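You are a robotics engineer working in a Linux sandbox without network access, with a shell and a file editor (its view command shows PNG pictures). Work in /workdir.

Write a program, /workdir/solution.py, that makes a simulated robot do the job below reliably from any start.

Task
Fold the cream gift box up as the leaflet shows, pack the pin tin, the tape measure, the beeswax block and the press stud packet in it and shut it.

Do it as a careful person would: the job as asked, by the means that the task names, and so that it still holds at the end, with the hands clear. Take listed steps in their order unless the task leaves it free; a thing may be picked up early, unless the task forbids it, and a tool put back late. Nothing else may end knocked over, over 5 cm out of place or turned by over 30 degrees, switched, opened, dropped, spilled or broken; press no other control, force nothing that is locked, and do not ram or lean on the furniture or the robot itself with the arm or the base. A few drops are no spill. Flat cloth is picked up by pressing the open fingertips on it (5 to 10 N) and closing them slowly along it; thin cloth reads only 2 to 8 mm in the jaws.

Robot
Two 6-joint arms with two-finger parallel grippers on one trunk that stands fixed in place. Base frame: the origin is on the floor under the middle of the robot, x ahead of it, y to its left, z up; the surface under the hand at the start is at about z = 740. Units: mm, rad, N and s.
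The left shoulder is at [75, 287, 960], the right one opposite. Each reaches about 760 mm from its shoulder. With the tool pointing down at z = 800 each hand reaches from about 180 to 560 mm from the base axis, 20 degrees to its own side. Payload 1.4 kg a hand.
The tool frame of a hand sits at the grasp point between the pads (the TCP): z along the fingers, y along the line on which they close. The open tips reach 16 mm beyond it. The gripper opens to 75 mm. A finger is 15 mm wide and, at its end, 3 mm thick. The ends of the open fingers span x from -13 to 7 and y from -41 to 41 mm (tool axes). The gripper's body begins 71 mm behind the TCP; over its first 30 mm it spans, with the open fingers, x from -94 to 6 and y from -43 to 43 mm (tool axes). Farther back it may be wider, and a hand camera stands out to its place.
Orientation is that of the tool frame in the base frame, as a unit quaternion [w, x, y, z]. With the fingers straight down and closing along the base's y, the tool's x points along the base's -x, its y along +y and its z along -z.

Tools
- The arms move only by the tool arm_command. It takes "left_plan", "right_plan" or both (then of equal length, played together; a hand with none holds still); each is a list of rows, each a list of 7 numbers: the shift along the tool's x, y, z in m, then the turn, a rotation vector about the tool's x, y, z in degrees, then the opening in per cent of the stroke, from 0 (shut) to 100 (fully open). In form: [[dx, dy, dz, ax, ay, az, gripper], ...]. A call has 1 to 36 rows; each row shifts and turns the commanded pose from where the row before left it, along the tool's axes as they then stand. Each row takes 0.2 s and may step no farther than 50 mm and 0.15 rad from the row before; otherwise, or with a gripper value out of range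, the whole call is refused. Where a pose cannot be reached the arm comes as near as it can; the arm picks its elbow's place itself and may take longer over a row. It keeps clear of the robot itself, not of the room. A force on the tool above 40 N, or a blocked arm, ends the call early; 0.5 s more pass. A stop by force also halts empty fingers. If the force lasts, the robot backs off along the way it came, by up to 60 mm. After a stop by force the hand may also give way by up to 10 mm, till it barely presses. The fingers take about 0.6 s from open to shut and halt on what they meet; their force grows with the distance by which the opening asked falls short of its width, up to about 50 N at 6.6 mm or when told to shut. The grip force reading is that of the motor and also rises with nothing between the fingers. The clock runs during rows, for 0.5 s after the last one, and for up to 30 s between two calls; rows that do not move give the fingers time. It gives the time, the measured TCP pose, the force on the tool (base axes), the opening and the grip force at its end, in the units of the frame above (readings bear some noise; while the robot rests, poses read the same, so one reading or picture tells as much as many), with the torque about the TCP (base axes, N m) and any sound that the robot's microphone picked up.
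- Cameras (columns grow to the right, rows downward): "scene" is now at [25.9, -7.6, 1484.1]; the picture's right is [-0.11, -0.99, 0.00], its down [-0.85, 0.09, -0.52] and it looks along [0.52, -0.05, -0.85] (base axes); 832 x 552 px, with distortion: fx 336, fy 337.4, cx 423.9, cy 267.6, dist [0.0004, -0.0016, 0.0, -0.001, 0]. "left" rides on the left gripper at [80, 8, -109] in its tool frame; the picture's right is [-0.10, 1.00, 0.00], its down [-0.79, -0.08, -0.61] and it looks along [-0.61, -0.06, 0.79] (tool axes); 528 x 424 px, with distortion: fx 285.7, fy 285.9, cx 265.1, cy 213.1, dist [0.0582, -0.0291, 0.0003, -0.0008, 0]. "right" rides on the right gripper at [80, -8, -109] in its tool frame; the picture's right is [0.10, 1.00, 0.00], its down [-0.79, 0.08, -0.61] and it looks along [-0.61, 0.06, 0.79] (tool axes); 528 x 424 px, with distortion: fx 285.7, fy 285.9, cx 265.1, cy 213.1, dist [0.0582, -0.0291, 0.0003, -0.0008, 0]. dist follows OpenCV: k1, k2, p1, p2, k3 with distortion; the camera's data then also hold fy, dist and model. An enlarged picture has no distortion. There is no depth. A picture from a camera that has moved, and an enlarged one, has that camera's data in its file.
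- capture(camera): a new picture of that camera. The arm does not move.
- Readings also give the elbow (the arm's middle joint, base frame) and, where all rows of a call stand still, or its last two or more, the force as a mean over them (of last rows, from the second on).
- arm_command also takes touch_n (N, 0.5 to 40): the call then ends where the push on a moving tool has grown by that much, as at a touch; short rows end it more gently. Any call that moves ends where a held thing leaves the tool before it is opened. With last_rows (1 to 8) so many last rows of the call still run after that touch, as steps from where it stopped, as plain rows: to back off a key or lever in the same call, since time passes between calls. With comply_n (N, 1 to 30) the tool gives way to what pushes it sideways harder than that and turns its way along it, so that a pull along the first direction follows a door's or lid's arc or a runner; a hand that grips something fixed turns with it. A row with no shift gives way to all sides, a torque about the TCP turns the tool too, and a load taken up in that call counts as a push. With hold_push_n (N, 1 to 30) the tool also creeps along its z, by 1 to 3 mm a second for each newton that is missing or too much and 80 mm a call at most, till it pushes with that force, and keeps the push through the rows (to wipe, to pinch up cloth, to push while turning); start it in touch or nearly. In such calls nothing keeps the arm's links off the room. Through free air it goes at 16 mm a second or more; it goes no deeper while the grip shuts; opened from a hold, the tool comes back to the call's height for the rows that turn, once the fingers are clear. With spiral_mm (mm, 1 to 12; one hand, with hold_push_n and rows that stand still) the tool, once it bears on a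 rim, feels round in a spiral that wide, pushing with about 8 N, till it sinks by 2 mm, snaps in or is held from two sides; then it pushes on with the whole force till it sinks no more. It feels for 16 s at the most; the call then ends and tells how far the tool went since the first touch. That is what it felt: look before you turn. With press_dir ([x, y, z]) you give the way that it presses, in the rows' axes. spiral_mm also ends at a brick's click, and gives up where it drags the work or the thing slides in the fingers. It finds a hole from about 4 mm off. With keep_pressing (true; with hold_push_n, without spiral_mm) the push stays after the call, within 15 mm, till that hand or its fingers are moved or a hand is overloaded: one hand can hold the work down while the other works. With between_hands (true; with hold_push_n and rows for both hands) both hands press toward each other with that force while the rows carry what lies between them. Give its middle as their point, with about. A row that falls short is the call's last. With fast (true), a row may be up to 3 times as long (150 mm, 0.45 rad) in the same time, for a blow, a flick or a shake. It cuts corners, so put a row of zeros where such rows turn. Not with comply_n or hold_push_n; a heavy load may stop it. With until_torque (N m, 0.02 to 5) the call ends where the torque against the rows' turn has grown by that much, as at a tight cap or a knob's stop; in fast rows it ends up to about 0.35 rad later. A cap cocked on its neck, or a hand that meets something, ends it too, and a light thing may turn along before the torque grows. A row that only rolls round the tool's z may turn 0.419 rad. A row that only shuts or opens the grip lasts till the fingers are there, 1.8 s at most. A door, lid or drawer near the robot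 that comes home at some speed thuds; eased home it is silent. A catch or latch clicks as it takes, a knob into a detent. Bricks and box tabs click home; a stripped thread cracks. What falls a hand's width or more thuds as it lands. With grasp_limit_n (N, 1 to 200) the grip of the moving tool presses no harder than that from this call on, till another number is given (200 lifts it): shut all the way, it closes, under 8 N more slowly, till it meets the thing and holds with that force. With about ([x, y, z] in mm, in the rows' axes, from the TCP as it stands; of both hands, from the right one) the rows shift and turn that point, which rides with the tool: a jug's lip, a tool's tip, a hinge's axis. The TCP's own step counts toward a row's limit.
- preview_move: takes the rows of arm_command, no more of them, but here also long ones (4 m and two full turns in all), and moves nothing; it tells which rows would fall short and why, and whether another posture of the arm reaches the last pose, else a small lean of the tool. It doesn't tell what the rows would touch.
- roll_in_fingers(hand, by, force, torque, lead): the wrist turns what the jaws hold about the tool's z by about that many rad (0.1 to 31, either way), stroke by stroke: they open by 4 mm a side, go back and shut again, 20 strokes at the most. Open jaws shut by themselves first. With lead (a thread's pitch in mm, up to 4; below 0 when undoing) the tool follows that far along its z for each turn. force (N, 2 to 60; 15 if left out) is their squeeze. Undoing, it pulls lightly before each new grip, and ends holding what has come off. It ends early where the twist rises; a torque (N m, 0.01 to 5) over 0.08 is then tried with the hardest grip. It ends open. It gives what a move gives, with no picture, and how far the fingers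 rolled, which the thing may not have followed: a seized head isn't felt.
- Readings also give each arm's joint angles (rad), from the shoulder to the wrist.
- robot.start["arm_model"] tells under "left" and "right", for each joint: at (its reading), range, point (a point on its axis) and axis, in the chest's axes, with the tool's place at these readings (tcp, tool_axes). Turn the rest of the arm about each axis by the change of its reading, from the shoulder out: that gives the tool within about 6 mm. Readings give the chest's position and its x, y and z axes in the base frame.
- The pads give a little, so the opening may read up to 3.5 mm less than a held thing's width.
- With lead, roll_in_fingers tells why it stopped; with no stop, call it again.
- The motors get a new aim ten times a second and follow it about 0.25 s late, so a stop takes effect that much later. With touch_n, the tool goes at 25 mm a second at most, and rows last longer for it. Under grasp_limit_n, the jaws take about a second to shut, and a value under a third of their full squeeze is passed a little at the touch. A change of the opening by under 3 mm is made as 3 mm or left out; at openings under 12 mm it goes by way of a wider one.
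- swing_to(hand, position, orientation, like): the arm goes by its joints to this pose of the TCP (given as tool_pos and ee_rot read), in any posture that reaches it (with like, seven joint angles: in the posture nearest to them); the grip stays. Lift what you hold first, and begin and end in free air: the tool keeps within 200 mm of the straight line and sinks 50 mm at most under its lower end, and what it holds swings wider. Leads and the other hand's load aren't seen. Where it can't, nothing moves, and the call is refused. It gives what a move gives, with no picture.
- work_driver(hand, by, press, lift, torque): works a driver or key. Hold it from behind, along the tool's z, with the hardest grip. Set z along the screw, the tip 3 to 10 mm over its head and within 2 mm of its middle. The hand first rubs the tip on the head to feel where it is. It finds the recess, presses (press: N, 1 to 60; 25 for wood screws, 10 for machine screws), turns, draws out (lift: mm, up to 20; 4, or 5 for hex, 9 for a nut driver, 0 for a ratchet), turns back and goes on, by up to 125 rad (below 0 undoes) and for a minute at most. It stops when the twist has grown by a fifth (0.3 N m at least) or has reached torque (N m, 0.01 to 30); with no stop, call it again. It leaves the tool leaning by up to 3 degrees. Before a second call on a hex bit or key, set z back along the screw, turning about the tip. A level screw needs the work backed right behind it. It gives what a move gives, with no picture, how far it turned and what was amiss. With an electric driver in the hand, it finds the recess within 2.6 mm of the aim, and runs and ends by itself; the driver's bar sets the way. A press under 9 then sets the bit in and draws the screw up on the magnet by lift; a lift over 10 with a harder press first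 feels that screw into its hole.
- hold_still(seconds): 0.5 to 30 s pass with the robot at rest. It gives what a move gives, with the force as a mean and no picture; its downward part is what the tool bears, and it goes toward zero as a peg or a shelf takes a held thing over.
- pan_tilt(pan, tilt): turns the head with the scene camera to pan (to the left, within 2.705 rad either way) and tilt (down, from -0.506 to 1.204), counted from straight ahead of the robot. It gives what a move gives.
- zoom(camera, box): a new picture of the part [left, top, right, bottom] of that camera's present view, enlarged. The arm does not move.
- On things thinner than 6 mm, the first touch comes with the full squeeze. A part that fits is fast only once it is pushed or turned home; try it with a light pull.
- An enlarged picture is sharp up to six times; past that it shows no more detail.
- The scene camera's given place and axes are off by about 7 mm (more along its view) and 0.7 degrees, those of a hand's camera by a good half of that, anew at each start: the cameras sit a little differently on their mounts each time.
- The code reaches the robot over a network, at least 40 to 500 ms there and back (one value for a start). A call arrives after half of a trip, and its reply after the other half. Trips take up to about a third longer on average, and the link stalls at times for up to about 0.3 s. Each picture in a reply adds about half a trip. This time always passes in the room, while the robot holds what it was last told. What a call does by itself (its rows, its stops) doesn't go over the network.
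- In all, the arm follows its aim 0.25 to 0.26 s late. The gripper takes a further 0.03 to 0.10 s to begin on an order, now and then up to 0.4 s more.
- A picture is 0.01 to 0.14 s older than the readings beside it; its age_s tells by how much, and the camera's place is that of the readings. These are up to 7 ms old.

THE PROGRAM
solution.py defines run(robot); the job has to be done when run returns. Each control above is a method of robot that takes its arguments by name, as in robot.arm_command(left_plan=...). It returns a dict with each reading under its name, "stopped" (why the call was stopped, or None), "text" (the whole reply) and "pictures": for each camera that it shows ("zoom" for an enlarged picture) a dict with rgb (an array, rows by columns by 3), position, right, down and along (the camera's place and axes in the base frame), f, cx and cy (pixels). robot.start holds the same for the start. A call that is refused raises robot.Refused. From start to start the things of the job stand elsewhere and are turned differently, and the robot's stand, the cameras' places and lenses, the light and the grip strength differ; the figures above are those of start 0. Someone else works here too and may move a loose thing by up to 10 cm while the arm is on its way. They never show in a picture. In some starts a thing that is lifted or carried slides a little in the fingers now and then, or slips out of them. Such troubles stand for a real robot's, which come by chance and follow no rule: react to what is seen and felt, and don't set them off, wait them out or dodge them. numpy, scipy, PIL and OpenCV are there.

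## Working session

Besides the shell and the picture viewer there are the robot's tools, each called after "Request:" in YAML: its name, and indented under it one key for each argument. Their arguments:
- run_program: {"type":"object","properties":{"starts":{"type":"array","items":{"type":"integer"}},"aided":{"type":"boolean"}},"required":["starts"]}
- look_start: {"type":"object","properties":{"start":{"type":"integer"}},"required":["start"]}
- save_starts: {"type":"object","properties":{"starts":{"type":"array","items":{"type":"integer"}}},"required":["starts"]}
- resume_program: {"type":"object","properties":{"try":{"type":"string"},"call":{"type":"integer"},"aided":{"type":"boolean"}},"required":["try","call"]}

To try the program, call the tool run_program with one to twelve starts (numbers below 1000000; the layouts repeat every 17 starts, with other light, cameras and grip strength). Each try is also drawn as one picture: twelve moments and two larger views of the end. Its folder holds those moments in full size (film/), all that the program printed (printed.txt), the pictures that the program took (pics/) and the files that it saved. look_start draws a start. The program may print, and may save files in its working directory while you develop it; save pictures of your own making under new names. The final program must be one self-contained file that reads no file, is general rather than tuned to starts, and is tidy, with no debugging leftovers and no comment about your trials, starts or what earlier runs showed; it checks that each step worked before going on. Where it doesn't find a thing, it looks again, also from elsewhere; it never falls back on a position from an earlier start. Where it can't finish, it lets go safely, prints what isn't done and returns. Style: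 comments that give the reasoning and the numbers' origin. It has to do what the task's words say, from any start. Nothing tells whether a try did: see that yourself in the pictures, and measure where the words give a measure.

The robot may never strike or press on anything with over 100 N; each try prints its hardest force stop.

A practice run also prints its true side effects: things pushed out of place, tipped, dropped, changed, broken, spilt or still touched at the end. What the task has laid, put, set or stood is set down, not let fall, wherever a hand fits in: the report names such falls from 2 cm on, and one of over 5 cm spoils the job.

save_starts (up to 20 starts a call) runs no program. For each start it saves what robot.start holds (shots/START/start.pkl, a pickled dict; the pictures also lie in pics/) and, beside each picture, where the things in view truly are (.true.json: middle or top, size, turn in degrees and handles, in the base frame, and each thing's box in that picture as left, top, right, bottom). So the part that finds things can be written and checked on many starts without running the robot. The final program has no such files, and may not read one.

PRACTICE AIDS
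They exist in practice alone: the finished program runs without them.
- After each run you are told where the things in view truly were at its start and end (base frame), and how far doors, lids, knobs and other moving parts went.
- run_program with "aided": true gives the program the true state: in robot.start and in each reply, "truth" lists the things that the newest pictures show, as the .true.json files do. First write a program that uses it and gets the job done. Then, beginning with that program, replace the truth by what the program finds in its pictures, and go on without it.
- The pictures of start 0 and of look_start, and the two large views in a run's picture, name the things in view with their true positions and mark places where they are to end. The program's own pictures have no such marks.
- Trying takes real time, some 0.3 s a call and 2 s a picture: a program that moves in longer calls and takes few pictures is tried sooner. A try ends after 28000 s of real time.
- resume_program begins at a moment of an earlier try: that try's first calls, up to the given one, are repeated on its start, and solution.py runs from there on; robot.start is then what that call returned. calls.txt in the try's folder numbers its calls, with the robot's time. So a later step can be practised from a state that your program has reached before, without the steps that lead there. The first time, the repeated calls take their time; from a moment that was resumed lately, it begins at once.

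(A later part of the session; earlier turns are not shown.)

```bash
cd /workdir; cat dev/p5_fold.py
```

```text
# ---------------------------------------------------------------- folding the tray

WALL_HANDS = {"near": "right", "far": "left"}
FRONT_WALL = 77.2       # v of the middle of the double front wall


def rest_angle(peak):
    """Where a crease comes to rest after being bent to `peak` degrees: it springs back by about half."""
    return 0.55 * (peak - 7.5)


def crease_torque(degrees):
    """N mm per mm of crease that it takes to hold a crease which has been bent before."""
    return 0.008 * degrees + 0.14


class TrayFolder(Workplace):
    """Steps 2 to 5 of the leaflet. One hand pins the base down while the other folds."""

    def __init__(self, robot):
        super().__init__(robot)
        self.holder = None

    def hold(self, side, spot, R):
        """Pin the base to the table with shut fingertips, the wrist leant out of the other arm's way."""
        if self.holder == (side, spot):
            return
        self.release()
        for hand in SIDES:
            self.park(hand)
        self.look()
        if np.linalg.norm((self.place - self.goal)[:2]) > 30 or abs(self.place[2] - self.goal[2]) > 0.17:
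            self.slide_blank()
        self.go(side, self.at((*spot, 110), R, 0))
        self.look()
        self.go(side, self.at((*spot, 110), R), self.at((*spot, 12), R), speed=15, settle=True)
        self.go(side, self.at((*spot, 3), R), speed=3)
        # 14 N outweigh the few newtons that a fold takes; the soft wrist gives out at about 18.
        self.go(side, self.at((*spot, 3), R, push=-14 * Z), speed=3)
        self.holder = side, spot
        self.look()

    def release(self):
        if self.holder:
            side, self.holder = self.holder[0], None
            p = self.arms[side].pose()[0]
            self.go(side, Way(p + 2 * Z, push=NO_PUSH), Way(p + 110 * Z), speed=20)
            self.park(side)

    def scoop(self, side, u, edge, rolls=(0, 0)):
        """Get a fingertip under an edge of the blank that lies flat on the table.

        The pad is pressed against the cut edge and raised, and friction takes the edge along. The first stroke
        leaves it a millimetre up; in the second the finger lies down under it. `rolls` tilt the hand sideways,
        upright and lying down, where the reach or the robot's stand asks for that.
        """
        arm, s = self.arms[side], 1 if side == "right" else -1
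        pad, table = np.array([6.0 * (rolls[0] > 0), -30.0 * s, 16.0]), 0.0

        def way(beyond, z, lean=7):
            R = tool(0, lean, 90 * s) @ rot(Y, -np.interp(lean, [7, 30], rolls))
            return self.at((u, edge + s * beyond, table + z), R, 60, point=pad)

        self.go(side, way(-14, 80))
        # The soft arm is sent so far beyond the edge that it presses with 2.7 N, and its sag is made up for.
        give = arm.give(self.axes @ Y) @ self.axes
        beyond, sag = 4 + 2.7 * give[1], 0.5 * s * give[2] / give[1]
        for last in (False, True):
            self.go(side, way(-9, 10), way(-8, 5), speed=8, settle=True)
            self.go(side, way(-6, -7), speed=2)
            # That felt for the table, which is not there where the blank overhangs it.
            table = np.clip(self.where(side, pad)[2], -4.5, table + 1)
            self.go(side, way(0, -3), way(10, -2), way(beyond, (beyond - 10) * sag - 1), speed=3)
            self.go(side, way(beyond, 2.5 + beyond * sag), speed=1.2, rest=0)
            if not last:
                self.go(side, way(0, 3), way(-8, 5), speed=3, rest=0)
        for far, z, lean in ((beyond, 4, 15), (beyond, 7, 30), (beyond, 9, 45), (beyond + 7, 10, 50), (32, 12, 50)):
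            self.go(side, way(far, z + min(beyond, 15) * sag, lean), speed=1.5, spin=0.08, rest=0)

    def lift_wall(self, wall):
        """Start a side wall's crease by one of its ears, which is much easier to scoop up than the wall."""
        side = WALL_HANDS[wall]
        arm, s = self.arms[side], 1 if side == "right" else -1
        ear = "near back ear" if wall == "near" else "far front ear"
        raised, opened = self.frame(ear, {ear: 48}), self.angle(wall)     # so steep that the hand clears the table

        def way(slant, grip, above=0.0):
            return self.astride(raised, (-129 * s, -105 * s), 90 * s - slant, s, grip, above)

        def lifted(degrees):
            return carried(held, raised, self.frame(ear, {ear: 48, wall: degrees}))

        def on_ear(z):
            return self.at((-107 * s, -118 * s, z), tool(0, 30, 90 * s), 0)

        self.doubt([wall, ear], 12)
        self.scoop(side, *((-126, -136.3, (0, -7)) if wall == "near" else (122, 136.3, (10, 10))))
        slant = next((slant for slant in range(6, -25, -3) if arm.can(way(slant, 16))), 0)
        self.go(side, *[way(slant, grip, grip / 2 - 1) for grip in (55, 40, 28, 16)], speed=5)
        self.go(side, way(slant, 16), speed=5)
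        if self.shut(side):
            held = Way(*arm.pose(), 0, NO_PUSH)
            peak = next((a for a in range(52, 20, -2) if arm.can(lifted(a + 2))), 20)
            self.go(side, *map(lifted, np.linspace(opened, peak, 8)[1:]), speed=8, spin=0.1)
            self.go(side, *map(lifted, np.linspace(peak, rest_angle(peak - 2), 4)[1:]), speed=8, spin=0.1)
            self.expect(wall, rest_angle(peak - 2), 8)
            self.expect(ear, 15, 10)
        self.go(side, Way(None, grip=24), rest=2)
        self.go(side, backed(arm.way, 45), backed(arm.way, 45, 20), speed=15)
        # An ear left over 28 degrees up would dig into the table and jam the wall, so it is smoothed down again.
        # That is done close to the wall's crease, which then bears almost nothing.
        self.go(side, on_ear(65), on_ear(42), speed=15, settle=True)
        self.go(side, on_ear(3), speed=6, rest=15)
        self.go(side, on_ear(80), speed=15)

    def push_wall(self, wall, peak):
        """Push a started side wall far over the base with one pad, and keep it there while the crease sets."""
        side, s = WALL_HANDS[wall], 1 if wall == "far" else -1
        arm, pad = self.arms[side], np.array([7.0, 22.0, 16.0])

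        def way(out, z, push=(0, 0)):
            # The right hand leans toward the robot, away from the left one, as soon as the stand leaves room.
            R = tool(-90, 38) if wall == "far" else tool(90, 30, np.interp(out, [20, 60], [70, 90]))
            return self.at((s * (96 + out), 25 * s, z), R, 44, (s * push[0], 0, push[1]), pad)

        angle = goal = self.angle(wall)
        ears = [f"{wall} {end} ear" for end in ("front", "back")]
        self.doubt([wall, *ears], 30)
        out, z = 55 * cs(angle) + [11, -16]
        self.go(side, way(out, 85))
        self.go(side, way(out, max(5, z)), speed=15, settle=True)
        force, bias, done = 0.5, np.zeros(2), []
        for _ in range(24):
            # Up to the upright the pad rubs under the wall's edge; from there it bears 42 mm up the wall.
            before, goal = goal, min(angle + 13, peak)
            wanted = (np.array([55 * cs(goal)[0] + 1, np.clip(55 * cs(angle)[1] - 10, 5, 43)]) if goal < 90
                      else 42 * cs(goal) + [1, CARD])
            normal = cs(max(goal, 80) + 90)
            force += 0.03 * (goal - before)
            done.append((goal, way(*wanted + bias, force * normal)))
            self.go(side, done[-1][1], speed=8)
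            # How far the pad has got tells the wall's angle, and how far it lags tells the force that is missing.
            now = self.where(side, pad)[[0, 2]] * [s, 1] - [96, 0]
            angle = max(angle, np.degrees(np.arccos(min(1, (now[0] - 1) / 55))) if now[0] > 1
                        else bearing(now - [1, CARD]))
            lag, direction = wanted - now, self.axes @ [s * normal[0], 0, normal[1]]
            force = np.clip(force + 0.6 * (lag @ normal) / (direction @ arm.give(direction)), 0, 9)
            bias = np.clip(bias + 0.5 * (lag - normal * (lag @ normal)), -8, 8)
            if angle > peak - 2:
                break
        self.rig.wait(20)       # gains about 10 degrees
        back = [step._replace(p=step.p + 3 * Z) for goal, step in done[::-1] if goal > peak / 2]
        self.go(side, *back, way(55 * cs(peak / 2)[0] + 20, 48), way(30, 85), speed=10)
        self.expect(wall, rest_angle(angle) + 10, 8)
        for ear in ears:
            self.expect(ear, -25, 15)       # the table has levered them outward

    def side_wall(self, wall):
        if wall == "near":
            self.hold("left", (30, 45), tool(-20, 33, -65))
        else:
            self.hold("right", (-30, -45), tool(0, 28, 55))
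        peak = 156
        for _ in range(8):
            if self.angle(wall) < 12:
                self.lift_wall(wall)
            else:
                self.push_wall(wall, peak)
                peak = min(peak + 6, 170)
            self.park(WALL_HANDS[wall])
            self.look()
            # A wall that leans out would not stop the front wall.
            if self.angle(wall) > 87:
                return
        raise Trouble(f"the {wall} side wall does not stay up")

    def fold_ear(self, side, ear, peak, wait):
        """Sweep an ear in with the pads, then pinch it toward its wall so that it springs back to square."""
        wall, end, _ = ear.split()
        arm, su, sv = self.arms[side], 1 if wall == "far" else -1, 1 if end == "front" else -1

        def way(spot, z, grip, finger, R, push=(0, 0)):
            """A pad (finger 1: the outer one) at a spot given outward from the corner, along v and inward along u."""
            return self.at((su * (96 + z * cs(self.angle(wall))[0] - spot[1]), sv * (77.3 + spot[0]), z), R, grip,
                           (-su * push[1], sv * push[0], 0), np.array([-6, finger * su * sv * grip / 2, 16]))

        def force(degrees, radius):
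            return 62 * crease_torque(degrees) / radius * cs(degrees + 90)

        def low(spot, z, push=(0, 0)):
            # Tilted so that the pad's end touches first, but not toward the robot's stand while that is near.
            tilt = 6 if wall == "far" else np.interp(spot[1], [-40, -10], [0, -9])
            return way(spot, z, 70, 1, rot(Y, tilt) @ tool(-90 * sv, 38), push)

        def swept(degrees):
            # Past the corner the outer finger closes onto the wall's outside and takes the ear's pull.
            return way(38 * cs(degrees), 30, 62 if degrees < 105 else 38 * cs(degrees)[1] - 1, -1, R,
                       force(degrees, 38) * [1, degrees < 90])

        self.doubt([ear], 40)
        if self.angle(ear) < 40:
            # Pushed near its foot the ear folds; pushed at its top it would tip the wall.
            spot = 30, min(-14, 59 * cs(self.angle(ear))[1] - 12)
            self.go(side, low(spot, 75))
            self.go(side, low(spot, 15), speed=15, settle=True)
            for stroke in ((-15, 0, 15, 30), (45, 60), (75, 90)):
                self.go(side, *[low(42 * cs(a), 15, force(a, 44)) for a in stroke], speed=6)
            self.go(side, *[low(42 * cs(a), 15) for a in (70, 50, 35)], low((40, 24), 75), speed=12)
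        R = tool(-90 * sv, 33 if ear == "far front ear" else 30)
        self.expect(wall, 90, 1.5)
        self.go(side, way((50, 28), 75, 62, -1, R))
        self.go(side, way((50, 28), 30, 62, -1, R), speed=15, settle=True)
        for stroke in ((60, 75, 90, 104), (110,), (122, 135)):
            self.go(side, *map(swept, stroke), speed=6, rest=2)
        grips = np.linspace(arm.way.grip, 2 * CARD + 38 * np.tan(np.radians(180 - peak)), 4)[1:]
        self.go(side, *[way((-38, grip), 30, grip, -1, R, (-0.6, 0)) for grip in grips], speed=5, rest=3)
        if wait:
            self.rig.wait(wait)
        self.go(side, *[backed(swept(a), 0) for a in (135, 122, 110)], speed=8)
        self.go(side, *[backed(swept(a), 0) for a in (95, 70)], way((16, 36), 85, 62, -1, R), speed=10)
        self.expect(ear, 88, 15)

    def ear(self, ear):
        side = "left" if "front" in ear else "right"
        if side == "right":
            self.hold("left", (0, 60), tool(-20, 33, -65))
        else:
            self.hold("right", (-15, -45), tool(10, 28, 70))
        for peak, wait in ((159, 0), (163, 10), (166, 20)):
            self.fold_ear(side, ear, peak, wait)
            self.park(side)
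            self.look()
            if self.angle(ear) > 78:
                return
        raise Trouble(f"the {ear} does not stay in")

    def front_way(self, v, z, lean, grip, finger, push=(0, 0), u=0):
        """A pad of the left hand (finger 1: the outer one) at the front wall, the jaws closing along v."""
        return self.at((u, v, z), tool(0, lean, -90), grip, (0, *push), np.array([0, finger * grip / 2, 16]))

    def inner_face(self, front, top, along):
        """The v and z of a spot on the inner wall's underside, and the way to push it; `top` is its two creases."""
        R, t = self.frame("inner", {"front": front, "rim": top / 2, "inner": top / 2})
        return ((R @ [0, 139.4 + along, -CARD / 2] + t - self.origin) @ self.axes)[1:], (R[:, 2] @ self.axes)[1:]

    def start_front_wall(self):
        """Raise the front wall once, so that it stays half up and leaves room for the fingers behind it."""
        self.hold("right", (-15, -45), tool(10, 28, 70))
        for _ in range(6):
            self.doubt(["front"], 15)
            self.scoop("left", 0, 192.5)
            faces = {a: self.inner_face(a, a / 10, 25) for a in (15, 25, 35, 45, 55, 65, 72, 80)}
            self.go("left", *[self.front_way(*spot, 50, 60, 1, normal * (0.0225 * a + 0.2))
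                              for a, (spot, normal) in faces.items()], speed=8)
            self.go("left", *[self.front_way(*faces[a][0], 50, 60, 1) for a in (72, 55, 35)],
                    self.front_way(200, 40, 50, 60, 1), self.front_way(200, 110, 45, 60, 1), speed=15)
            self.expect("front", 30, 14)
            self.park("left")
            self.look()
            if self.angle("front") > 22:
                return
        raise Trouble("the front wall does not come up")

    def roll_inner_wall(self):
        """Push the front wall against the side walls, and roll the inner wall over the ears down to the floor."""
        arm, way = self.arms["left"], self.front_way
        self.go("left", way(200, 110, 45, 8, -1))
        self.go("left", way(200, 42, 45, 8, -1), way(185, 42, 45, 8, -1), speed=15, settle=True)
        faces = {a: self.inner_face(a, (a - 35) / 5.3, 30) for a in (35, 45, 57, 69, 80, 88)}
        self.go("left", *[way(*spot + [3, 0], 45, 8, -1, normal * (0.019 * a + 0.17))
                          for a, (spot, normal) in faces.items()], speed=6, rest=2)
        force, angle, goal = 2.0, 10, 10
        for _ in range(26):
            before, goal = goal, min(angle + 14, 135)
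            force += 0.02 * (goal - before)
            (v, z), normal = self.inner_face(90, goal, 34)
            lean = np.interp(goal, [10, 90, 135], [45, 15, 0])
            # The outer finger stays just outside the front wall, and the push always keeps that wall up.
< truncated 31 characters >- v) / cs(lean)[0], 6, 60) if goal >= 85 else np.interp(goal, [10, 50], [8, 50])
            push = min(force * normal[0], -1.5), force * normal[1]
            self.go("left", way(v + 3 * (goal < 80), z, lean, grip, -1, push), speed=6)
            now = self.where("left", np.array([0, -arm.width / 2, 16]))[1:]
            angle = max(angle, bearing((now[1] - 57.5, 77.8 - now[0])) + 2)
            direction = self.axes @ np.r_[0, normal]
            force = np.clip(force + 0.6 * ((v, z) - now) @ normal / (direction @ arm.give(direction)), 0, 14)
            if angle > 122:
                break
        else:
            raise Trouble("the inner wall does not roll over")
        for z, force in ((28, 7), (18, 8), (10, 8), (5, 8), (5, 12)):
            self.go("left", way(80, z, 0, 25, 1, (-1.5, -force)), speed=5, rest=2)
            if self.where("left")[2] < 8:
                break
        for grip in (20, 16, 12, 8, 4, 0):
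            self.go("left", way(80, 5, 0, grip, 1, (-1.5, -2)), speed=5, rest=2)

    def lock_tabs(self):
        """Pinch the double wall so lightly that the inner layer can slide, and draw it down into the slots."""
        arm, way, clicks = self.arms["left"], self.front_way, self.rig.clicks
        for u, squeeze in ((0, 7), (0, 12), (-35, 7), (35, 7)):
            self.rig.let_go("left", 14)
            self.go("left", way(85, 14, 0, 14, 1, u=u), speed=8, rest=2)
            self.go("left", way(FRONT_WALL, 14, 0, 0, 0, u=u), speed=8, rest=10, squeeze=squeeze)
            if not 4 < arm.width < 9:       # two layers of card and the ears between them
                break
            for force in (5, 10, 15):
                self.go("left", way(FRONT_WALL, 12, 0, 0, 0, (0, -force), u), speed=4, rest=3)
            if self.rig.clicks >= 2:
                break
        self.rig.let_go("left", 24)
        self.go("left", way(88, 10, 0, 24, 1, u=u), way(88, 90, 0, 24, 1, u=u), speed=15)

    def inner_wall(self):
        self.hold("right", (-15, -45), tool(10, 28, 70))
        self.roll_inner_wall()
        self.lock_tabs()
        for crease in ("front", "rim", "inner"):
            self.expect(crease, 90, 1.5)
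        for ear in ("near front ear", "far front ear"):
            self.expect(ear, 90)
        if self.rig.clicks < 2:
            raise Trouble("the tabs have not clicked into their slots")
        self.release()
        self.park("left")
        self.look()


# ---------------------------------------------------------------- the lid

# For each panel of the lid: where the jaws take it and the fingers' heading, on the flat blank; how far it is
# bent, and for how long; the back wall's angle and the tray's y and turn from the beginning to the end of that.
# Tray and back wall move along so that the right wrist stays within its range and off its own shoulder.
# The flap is bent only a little: its spring against the front wall is what keeps the lid shut.
TRAY_X = 365.0
Bend = namedtuple("Bend", "spot pointing peak wait least back start end")
BENDS = {
    "near wing": Bend((-128, -254), 68, 160, 15, 83, 24, (-50, 16), (-50, -6)),
    "far wing": Bend((127, -255), 86, 160, 15, 83, 58, (-10, -32), (-10, -32)),
    "flap": Bend((0, -312), 62, 110, 0, 45, 32, (-70, -8), (-70, -8)),
}


class LidFolder(Workplace):
    """Steps 6 to 8 of the leaflet. The left hand holds and turns the tray by its front wall."""

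    def __init__(self, robot):
        super().__init__(robot)
        self.has_tray = False

    def take_tray(self):
        if not self.has_tray:
            R = tool(0, 0, -90)
            self.go("left", self.at((0, FRONT_WALL, 100), R, 36))
            self.look()
            self.go("left", self.at((0, FRONT_WALL, 100), R), self.at((0, FRONT_WALL, 18), R), speed=15, settle=True)
            self.has_tray = self.shut("left", 25)
            if not self.has_tray:
                raise Trouble("the front wall is not between the fingers")
            self.look()

    def leave_tray(self):
        if self.has_tray:
            self.has_tray = False
            self.rig.let_go("left", 24)
            self.go("left", backed(self.arms["left"].way, 70), speed=15)
            self.park("left")

    def tray_way(self, place=None, tilt=0.0):
        """The left hand's way point for another place or tilt of the tray."""
        way = carried(self.arms["left"].way, self.frame("base"), self.frame("base", {"base": tilt}, place))
        return way._replace(push=NO_PUSH)

    def move_tray(self, y, degrees):
        self.take_tray()
        goal = place_of(TRAY_X, y, degrees)
        for _ in range(3):
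            if np.linalg.norm((self.place - goal)[:2]) < 8 and abs(self.place[2] - goal[2]) < 0.06:
                return
            self.go("left", *map(self.tray_way, np.linspace(self.place, goal, 5)), speed=8, spin=0.06, rest=2,
                    settle=True)
            self.est.forget(PLACE, [4, 4, 0.03], goal)
            self.look()
        raise Trouble("the tray does not follow the hand")

    def raise_lid(self):
        """Tip the tray so that the right hand gets under the flap, and raise back wall and lid by it."""
        pad = np.array([0.0, -37.0, 16.0])

        def under(v, z):
            return self.at((0, v, z), tool(0, 50, 90), 74, point=pad)

        def lifted(back, lid, force=0.0):
            R, t = self.frame("flap", {"back": back, "lid": lid, "flap": lid / 6})
            return self.at((R @ [0, -305, -1] + t - self.origin) @ self.axes, tool(0, 50, 90) @ rot(Y, -min(back, 20)),
                           74, force * R[:, 2] @ self.axes, pad)

        self.move_tray(-110, -12)
        for _ in range(3):
            self.doubt(["back"], 15)
            self.go("right", under(-353, 90))
            self.go("right", under(-346, 6), speed=15, settle=True)
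            level = self.tray_way()
            self.go("left", self.tray_way(tilt=8), speed=4, spin=0.04, rest=2)
            self.go("right", under(-301, 8), speed=8)
            self.go("left", level, level._replace(push=-12 * Z), speed=4, spin=0.04)
            self.go("right", *[lifted(a, min(0.7 * a, 11), 0.8) for a in (6, 12, *range(20, 90, 10))],
                    lifted(90, 15, 0.8), speed=12)
            self.rig.wait(5)
            self.go("right", *[lifted(a, (a - 40) / 4.5) for a in (80, 70, 60, 50, 42)], speed=15)
            self.go("right", backed(self.arms["right"].way, 70), speed=15)
            self.go("left", level, speed=4)
            self.expect("back", 30, 14)
            self.expect("lid", 6, 3)
            self.park("right")
            self.look()
            if self.angle("back") > 25:
                return
        raise Trouble("the back wall does not come up")

    def eased(self, way):
        """A way point of the right hand, rolled about the jaws' axis as little as brings it into reach."""
        ways = (way._replace(R=way.R @ rot(Y, degrees)) for degrees in (0, 10, -10, 20, -20, 30, -30))
        return next(filter(self.arms["right"].can, ways), way)

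    def bend(self, panel, more):
        """Take a wing or the flap between the jaws and swing it about its crease."""
        arm, plan = self.arms["right"], BENDS[panel]
        peak, swing = plan.peak + more, np.subtract(plan.end, plan.start)

        def share(degrees):
            return np.clip((degrees - 30) / 100, 0, 1)

        def place(degrees):
            return here + place_of(0, *swing) * (share(degrees) - share(first))

        def way(degrees, place, grip=None):
            angles = {panel: degrees, "back": np.interp(degrees, [90, peak], [back, plan.back])}
            return self.astride(self.frame(panel, angles, place), plan.spot, plan.pointing, 1, grip)

        self.move_tray(*plan.start + swing * share(self.angle(panel)))
        here, first, back = self.place, self.angle(panel), self.angle("back")
        self.doubt([panel], 30)
        self.doubt(["back", "lid", "flap"], 6)      # these are carried along, or brushed by the hand
        self.go("right", self.eased(backed(way(first, here, 44), 50)), speed=20)
        self.go("right", way(first, here), speed=12, settle=True)
        if self.shut("right"):
            # Steps this small are one row each for both hands, which keeps them in time.
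            stroke, rest = np.linspace(first, peak, 34)[1:], rest_angle(peak) + (5 if plan.wait else 2)
            self.rig.move(speed=20, spin=0.13, right=[way(a, place(a)) for a in stroke],
                          left=[self.tray_way(place(a)) for a in stroke])
            self.est.x[PLACE] = place(peak)
            if plan.wait:
                self.rig.wait(plan.wait)
            self.go("right", *[way(a, place(peak)) for a in np.linspace(peak, rest, 8)[1:]], speed=10, spin=0.1)
            self.expect(panel, rest, 8)
        self.go("right", Way(None, grip=24), rest=2)
        self.go("right", self.eased(backed(arm.way, 50)), speed=15)

    def lid_panel(self, panel):
        for more in (0, 4, 8):
            self.bend(panel, more)
            self.park("right")
            self.look()
            if self.angle(panel) > BENDS[panel].least:
                return
        raise Trouble(f"the lid's {panel} does not stay folded")

    def behind_lid(self, degrees, along=80, force=0.0):
        """The right hand's shut tips on the lid's outside; `degrees` runs from 0, flat open, to 180, shut."""
        back = min(90, degrees - np.interp(degrees, [20, 60, 104], [4, 8, 14]))
        normal = cs(90 - degrees)
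        spot = [-79.6, CARD / 2] + 55 * cs(180 - back) + along * cs(180 - degrees) - 2 * normal
        return self.at((0, *spot), tool(0, 50, 90), 0, (0, *force * normal))

    def lid_corner(self, rise, flap, force=0.7, thrust=0.0, up=0.0, wider=0.0):
        """The left hand astride the corner of lid and flap: one pad 23 mm up the lid, one 33 mm down the flap."""
        corner = [-79.6, 56.5] + 151.4 * cs(rise)
        a = corner - 23 * cs(rise) + cs(rise + 90)
        b = corner + 33 * cs(rise - flap) + cs(rise - flap + 90)
        return self.at((0, *(a + b) / 2 + [0, up]), tool(0, -bearing(b - a), -90), np.linalg.norm(b - a) + wider,
                       (0, *force * cs(rise - 90) - thrust * cs(rise)))

    def lid_rise(self, lid, flap):
        """Look at the nearly shut box, with the lid's and the flap's creases expected near these angles."""
        self.expect("back", 88, 2)
        self.expect("lid", lid, 12)
        self.expect("flap", flap, 14)
        self.look()
        return 180 - self.angle("back") - self.angle("lid")

    def swing_lid(self):
        """Bring the lid over till its wings are inside the side walls; the left hand keeps the tray from sliding."""
        def before_wall(v, z):
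            return self.at((0, v, z), tool(0, 45, -90), 0)

        self.go("left", before_wall(105, 110))
        self.look()
        self.go("left", before_wall(105, 80), before_wall(92, 48), speed=15, settle=True)
        self.go("left", before_wall(82, 48), speed=3)
        opened = self.angle("back") + self.angle("lid")
        if opened < 70:
            beneath = [backed(self.behind_lid(opened, along), 0, up) for along, up in ((175, 55), (175, -25), (135, -20))]
            self.go("right", *beneath[:2], speed=20, settle=True)
            self.go("right", beneath[2], speed=8)
        else:
            self.go("right", self.behind_lid(opened - 25), speed=20, settle=True)
        angles = np.arange(min(opened, 138), 138.1, (138.1 - min(opened, 132)) / 15)
        self.go("right", *[self.behind_lid(a, np.interp(a, [30, 95], [135, 80]), np.interp(a, [30, 110], [0.5, 2]))
                           for a in angles], speed=9)
        self.go("left", before_wall(110, 60), before_wall(135, 190), speed=20)
        # The box has slid a little against the soft hand, so the last bit is done by sight.
        degrees = 150
        for _ in range(4):
            self.go("right", self.behind_lid(degrees, force=2), speed=6, rest=2)
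            rise = self.lid_rise(62, 60)
            if abs(rise - 29) < 4:
                return
            degrees += np.clip(0.6 * (rise - 29), -6, 6)
        raise Trouble("the lid does not come over")

    def tuck_flap(self):
        """Pinch the flap under the lid, lower it behind the front wall, and hand the lid over to the right hand."""
        def behind_wall(v, z, force=0.0):
            return self.at((0, v, z), tool(0, 50, 90), 0, force * Y)

        corner = self.lid_corner
        above = corner(28, 62, 0, up=60)
        self.go("left", above._replace(p=above.p + 20 * self.axes[:, 1], R=self.axes @ tool(0, 25, -90)), speed=20)
        self.go("left", corner(28, 66, 0, up=26, wider=4), speed=10, settle=True)
        self.go("left", corner(28, 66, 0.5, wider=2), speed=5, rest=2)
        # The pads would slide off the corner unless they are thrust onto it; the right hand takes that thrust.
        self.go("right", backed(self.arms["right"].way, 20), behind_wall(-110, 95), speed=12)
        self.lid_rise(62, 64)
        self.go("right", behind_wall(-105, 70), behind_wall(-96, 44), speed=12, settle=True)
        self.go("right", behind_wall(-82, 44, 0.3), speed=3)
        for rise, flap, thrust in ((28, 76, 1.5), (28, 86, 2.5), (28, 97, 3), (28, 108, 3),
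                                   (22, 108, 2.5), (17, 108, 2.5), (13, 108, 2.5), (13, 108, 0)):
            self.rig.move(left=[corner(rise, flap, thrust=thrust)], right=[behind_wall(-82, 44, thrust)],
                          speed=4.5, rest=2)
        self.go("right", behind_wall(-95, 50), behind_wall(-95, 90), self.behind_lid(150), self.behind_lid(158),
                speed=12)
        self.go("right", self.behind_lid(165, force=1), speed=5, rest=2)
        loose = corner(13, 108, 0, wider=6)
        self.go("left", loose, backed(loose, 50), speed=8, rest=2)
        self.lid_rise(78, 95)
        if self.angle("flap") < 73:     # it has sprung out again; pressing the lid now would flatten it
            raise Trouble("the flap is not behind the front wall")

    def press_lid(self):
        def over_wall(z, force=0.0):
            return self.at((0, 60, z), tool(0, 30, -90), 0, -force * Z)

        for degrees in (173, 179):
            self.go("right", self.behind_lid(degrees, force=2.5), speed=4, rest=2)
        self.go("left", over_wall(90))
        self.go("left", over_wall(66), speed=10, settle=True)
        for force in (3, 7):
            self.go("left", over_wall(57, force), speed=5, rest=2)
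        way = self.arms["right"].way
        self.go("right", backed(way, 0, 10), backed(way, 90), speed=12)
        self.go("left", over_wall(60), over_wall(150), speed=8)

    def shut_lid(self):
        self.swing_lid()
        self.tuck_flap()
        self.press_lid()
        for side in SIDES:
            self.park(side)
        self.rig.wait(5)        # a lid that does not hold has risen by then
        if self.lid_rise(80, 88) > 6.5:
            raise Trouble("the lid does not stay shut")
```

```bash
cd /workdir; cat dev/p4_items.py dev/p6_run.py
```

```text
# ---------------------------------------------------------------- the things to pack

Grasp = namedtuple("Grasp", "cost yaw lean width length")
NOT_SEEN = Sighting(None, 0, 0.0)
GRIP_HEIGHT = 6.0       # of the tips over the table
GRIP_FORCE = 9          # many times the things' weight, yet gentle on wax and a light packet
# The fingers' slanted side rises at 42 degrees; leant by half of that they need the least room in the box.
BOX_LEANS = (21, 28)
# Two rows of two, clear of the walls that the wings and the flap slide down.
BOX_SPOTS = {"press stud packet": (39, -31), "pin tin": (39, 33), "beeswax block": (-39, -33),
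             "tape measure": (-39, 30)}


class Packer(Workplace):
    """Finds the things and carries them with the left hand, on whose side they lie."""

    def __init__(self, robot):
        super().__init__(robot)
        self.items, self.holding = {}, None

    def see_items(self):
        """Find all things from the head; the hand's camera looks for what is hidden from there."""
        self.park("left")
        view = self.zoom(np.array([[x, y, TABLE_Z] for x in (230, 690) for y in (-200, 440)]), 5)
        self.items, views = {}, [view]
        for spot in ((270, 250), (300, 40), (430, 150), None):
            for name, item in ITEMS.items():
                seen = self.est.find_item(views[-1], item, (450, 120), (250, 330), 2)
                if seen and seen.score > self.items.get(name, NOT_SEEN).score:
                    self.items[name] = seen
            # A thing in full view scores over 0.7; less may be a part of it, or a shadow.
            if not spot or all(self.items.get(name, NOT_SEEN).score > 0.66 for name in ITEMS):
                break
            p = np.r_[spot, TABLE_Z + 170]
            self.go("left", Way(p, tool(self.arms["left"].radial(p)[0]), 75, NO_PUSH), rest=2)
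            views.append(self.picture("left"))
        if len(self.items) < len(ITEMS):
            raise Trouble("not to be seen: " + ", ".join(name for name in ITEMS if name not in self.items))
        return view

    def grasp(self, name, leans):
        """The best way to take a thing by its sides with the fingers clear of its neighbours, or None."""
        arm, item, (xy, yaw, _) = self.arms["left"], ITEMS[name], self.items[name]
        radial, choices = arm.radial(xy)[0], []
        sides = [(a, 0) for a in range(0, 360, 15)] if item.round else [(yaw + 90 * k, k % 2) for k in range(4)]
        for facing, crosswise in sides:
            off = (facing - radial + 180) % 360 - 180
            length, width = item.size[::-1] if crosswise else item.size
            fingers = np.array([xy + along * cs(facing) + across * (width / 2 + 13) * cs(facing + 90)
                                for along in (-16, 0, 16) for across in (-1, 1)])
            room = min(outside(ITEMS[other], seen.yaw, *(fingers - seen.xy).T).min()
                       for other, seen in self.items.items() if other != name)
            for rank, lean in enumerate(leans):
                if abs(off) < 100 and room > 0 and all(
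                        arm.can(Way(np.r_[xy, TABLE_Z + z], tool(facing, lean))) for z in (GRIP_HEIGHT, 85)):
                    cost = 3 * max(0, 12 - room) + abs(off) / 10 + 3 * rank + width / 5
                    choices.append(Grasp(cost, radial + off, lean, width, length))
                    break
        return min(choices, default=None)

    def pick(self, name, leans):
        """Take a thing and lift it over its neighbours; gives the grasp, or None if it has to be sought anew."""
        arm = self.arms["left"]
        for _ in range(3):
            grasp, before = self.grasp(name, leans), self.items[name]
            if grasp is None:
                return None
            R, opening = tool(grasp.yaw, grasp.lean), min(75, grasp.width + 20)
            self.go("left", Way(np.r_[before.xy, TABLE_Z + 85], R, 75, NO_PUSH), speed=35, settle=True)
            # Look from close by: it may have been moved while the arm was on its way.
            seen = self.est.find_item(self.picture("left"), ITEMS[name], before.xy, (120, 120), 1)
            if seen is None:
                return None
            self.items[name] = seen
            turned = (seen.yaw - before.yaw + 90) % 180 - 90
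            if np.linalg.norm(seen.xy - before.xy) < 12 and abs(turned) < 20:
                break
        else:
            return None
        R, p = tool(grasp.yaw + turned, grasp.lean), np.r_[seen.xy, TABLE_Z + GRIP_HEIGHT]
        self.go("left", Way(p + 26 * Z, R, opening), speed=15, settle=True)
        self.go("left", Way(p), speed=6, rest=2)
        if arm.pose()[0][2] < p[2] + 7:     # else a finger has come down on it
            self.shut("left", GRIP_FORCE)
            if abs(arm.width - grasp.width) < 9:
                self.holding = arm.width
                self.go("left", Way(p + 28 * Z), speed=8)
                if self.still_held():
                    return grasp
        self.go("left", Way(None, grip=opening), rest=3, squeeze=200)
        self.go("left", Way(p + 80 * Z), speed=15)
        return None

    def still_held(self):
        if self.holding and self.arms["left"].width < self.holding - 8:
            self.holding = None
        return bool(self.holding)

    def put(self, xy, R, floor, via=()):
        """Carry the held thing through the given points and set it down; the jaws open only a little."""
        arm, p = self.arms["left"], np.r_[xy, TABLE_Z + GRIP_HEIGHT + floor]
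        for point in via or [p + 28 * Z]:
            self.go("left", Way(point, R), speed=22)
            if not self.still_held():
                break
        else:
            self.rig.settle("left")
            self.go("left", Way(p + 14 * Z), speed=10, settle=True)
            # The soft arm is sent 3 mm too deep, so that the thing surely stands before it is let go.
            self.go("left", Way(p - 3 * Z), speed=4, rest=2)
            self.rig.let_go("left", min(75, arm.width + 10) if self.still_held() else arm.grip)
        self.holding = None
        self.go("left", Way(np.r_[arm.way.p[:2], TABLE_Z + 110]), speed=15, squeeze=200)

    def clear_table(self):
        """Set aside the things that lie where the box is slid and folded, or where they are awkward to take."""
        xs, ys = np.arange(180.0, 720, 4), np.arange(-240.0, 480, 4)
        grid = np.stack(np.meshgrid(xs, ys, indexing="ij"), -1)
        arm, moved = self.arms["left"], set()
        for _ in range(10):
            view = self.see_items()
            # The blank's sweep with a margin; at the goal also the room for the hand that scoops up the panels.
            needed = np.zeros(grid.shape[:2], bool)
            for place, ahead in [(place, 205) for place in np.linspace(self.place, self.goal, 8)] + [(self.goal, 238)]:
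                u, v = np.moveaxis((grid - place[:2]) @ turn(Z * place[2])[:2, :2], -1, 0)
                needed |= ((np.abs(u) < 112) & (v < ahead) | (np.abs(u) < 168) & (v < ahead - 45)) & (v > -350)
            beside = 4 * cv2.distanceTransform(np.uint8(~needed), cv2.DIST_L2, 5)
            cell = {name: tuple(np.clip(np.int32((seen.xy - grid[0, 0]) / 4), 0, np.array(needed.shape) - 1))
                    for name, seen in self.items.items()}
            in_the_way = [name for name in ITEMS if beside[cell[name]] < max(ITEMS[name].size) / 2
                          or name not in moved and self.grasp(name, BOX_LEANS) is None]
            if not in_the_way:
                return
            leans = BOX_LEANS + (10, 0, 36, 45)
            name = min(in_the_way, key=lambda name: (self.grasp(name, leans) or (1e3,))[0])
            table = self.est.from_above(view, view.table, xs, ys, TABLE_Z) > 0.5
            for seen in self.items.values():
                table |= np.linalg.norm(grid - seen.xy, axis=-1) < 48
            table = cv2.morphologyEx(np.uint8(table), cv2.MORPH_CLOSE, np.ones((5, 5)))
            on_table = 4 * cv2.distanceTransform(np.pad(table, 1), cv2.DIST_L2, 5)[1:-1, 1:-1]
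            apart = np.min([np.linalg.norm(grid - seen.xy, axis=-1)
                            for other, seen in self.items.items() if other != name], 0)
            reach = np.linalg.norm(grid - arm.points[0][:2], axis=-1)
            cost = (np.linalg.norm(grid - self.items[name].xy, axis=-1) / 20 + np.maximum(0, np.abs(reach - 390) - 100)
                    + sum(np.maximum(0, wanted - room) + 20 * np.maximum(0, least - room) for room, wanted, least
                          in ((beside, 44, 38), (on_table, 60, 36), (apart, 95, 76))))
            xy = grid[np.unravel_index(cost.argmin(), cost.shape)]
            grasp = self.pick(name, leans)
            if grasp:
                ways = (Way(np.r_[xy, TABLE_Z + 20], tool(arm.radial(xy)[0] + off, grasp.lean))
                        for off in (0, -30, 30, -60, 60))
                way = next(filter(arm.can, ways), arm.way)
                self.put(way.p[:2], way.R, 0.0)
                moved.add(name)
        raise Trouble("the things could not be moved out of the box's way")

    def in_box(self, name):
        """Where a thing lies in the box's frame if it is within the walls, else None."""
        spot = (self.items[name].xy - self.place[:2]) @ self.axes[:2, :2]
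        return spot if np.all(np.abs(spot) < (96, 79)) else None

    def extent(self, name):
        """Half of a thing's size along u and v."""
        item, (c, s) = ITEMS[name], np.abs(cs(self.items[name].yaw - np.degrees(self.place[2])))
        return np.array(item.size) / 2 if item.round else np.array([[c, s], [s, c]]) @ item.size / 2

    def packed(self, name):
        """Whether a thing lies in the box, clear of the walls that the wings and the flap slide down."""
        spot = self.in_box(name)
        return spot is not None and np.all((abs(spot[0]), spot[1]) + self.extent(name) < (88, 70))

    def pack(self):
        for _ in range(12):
            self.park("left")
            self.look()
            self.see_items()
            left = [name for name in ITEMS if not self.packed(name)]
            if not left:
                return
            choices = [(self.grasp(name, leans), leans, name) for name in left
                       for leans in (BOX_LEANS, (10, 36, 0, 45))]
            choices = [(leans != BOX_LEANS, grasp.cost > 35, name, leans) for grasp, leans, name in choices if grasp]
            if not choices:
                break
            name, leans = min(choices, key=lambda choice: choice[:2])[2:]
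            grasp = self.pick(name, leans)
            if grasp is None:
                continue
            # The jaws close along u. Take the thing's own spot, or the nearest one that the others leave free.
            half = np.array([grasp.width / 2 + 9, grasp.length / 2])
            spots = np.mgrid[-40:41, -63 + half[1]:63 - half[1]].reshape(2, -1).T
            cost = np.linalg.norm(spots - BOX_SPOTS[name], axis=1)
            for other in ITEMS:
                if other != name and self.in_box(other) is not None:
                    gap = (np.abs(spots - self.in_box(other)) - half - self.extent(other)).max(1)
                    cost += 20 * np.maximum(0, 5 - gap)
            u, v = spots[cost.argmin()]
            R = tool(-90, grasp.lean)
            path = [(u, 125, 34), (u, 125, 76), (u, v, 76)]
            if self.in_box(name) is not None:
                path = [(*self.in_box(name), 76), (u, v, 76)]
            self.put(self.at((u, v, 0), R).p[:2], self.axes @ R, CARD, [self.at(p, R).p for p in path])
        raise Trouble("not packed: " + ", ".join(left))




# ---------------------------------------------------------------- the job

class Job(Packer, TrayFolder, LidFolder):

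    def steps(self):
        """What is to be done, in the leaflet's order, with the packing before the lid is shut."""
        return [
            ("find the flat box", self.find_blank),
            ("calibrate the arms", self.calibrate),
            ("choose the place of work", self.choose_place),
            ("clear the place of work", self.clear_table),
            ("slide the box there", self.slide_blank),
            ("calibrate the arms there", self.calibrate),
            *[(f"fold up the {wall} side wall", partial(self.side_wall, wall)) for wall in ("near", "far")],
            *[(f"fold in the {wall} {end} ear", partial(self.ear, f"{wall} {end} ear"))
              for end in ("back", "front") for wall in ("near", "far")],
            ("fold up the front wall", self.start_front_wall),
            ("roll the inner wall over and lock its tabs", self.inner_wall),
            ("fold up the back wall with the lid", self.raise_lid),
            *[(f"fold in the lid's {panel}", partial(self.lid_panel, panel)) for panel in BENDS],
            ("let go of the tray", self.leave_tray),
            ("pack the four things", self.pack),
            ("shut the lid", self.shut_lid),
        ]

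    def stand_back(self):
        """Set down what is carried, take all load off the box, and draw both hands out of it."""
        if self.still_held():
            way = self.arms["left"].way
            self.put(way.p[:2], way.R, 0.0, [way.p])
        self.holder, self.has_tray = None, False
        for side, arm in self.arms.items():
            self.rig.let_go(side, min(75, arm.width + 16))
        for side, arm in self.arms.items():
            if arm.way.p[2] < TABLE_Z + 110:
                ways = backed(arm.way, 40), backed(arm.way, 20, 20), backed(arm.way, 0, 40)
                self.go(side, next(filter(arm.can, ways), arm.way), speed=10)
            self.park(side)


def run(robot):
    job = Job(robot)
    steps = job.steps()
    for index, (name, step) in enumerate(steps):
        for _ in range(3):
            try:
                step()
                break
            except (Trouble, robot.Refused) as trouble:
                print(f"Trying to {name}: {trouble}")
            try:
                job.stand_back()
            except (Trouble, robot.Refused) as trouble:
                print(f"Standing back: {trouble}")
        else:
            print("Not done: " + "; ".join(name for name, _ in steps[index:]))
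            return
    print("The box is folded, packed and shut.")
```

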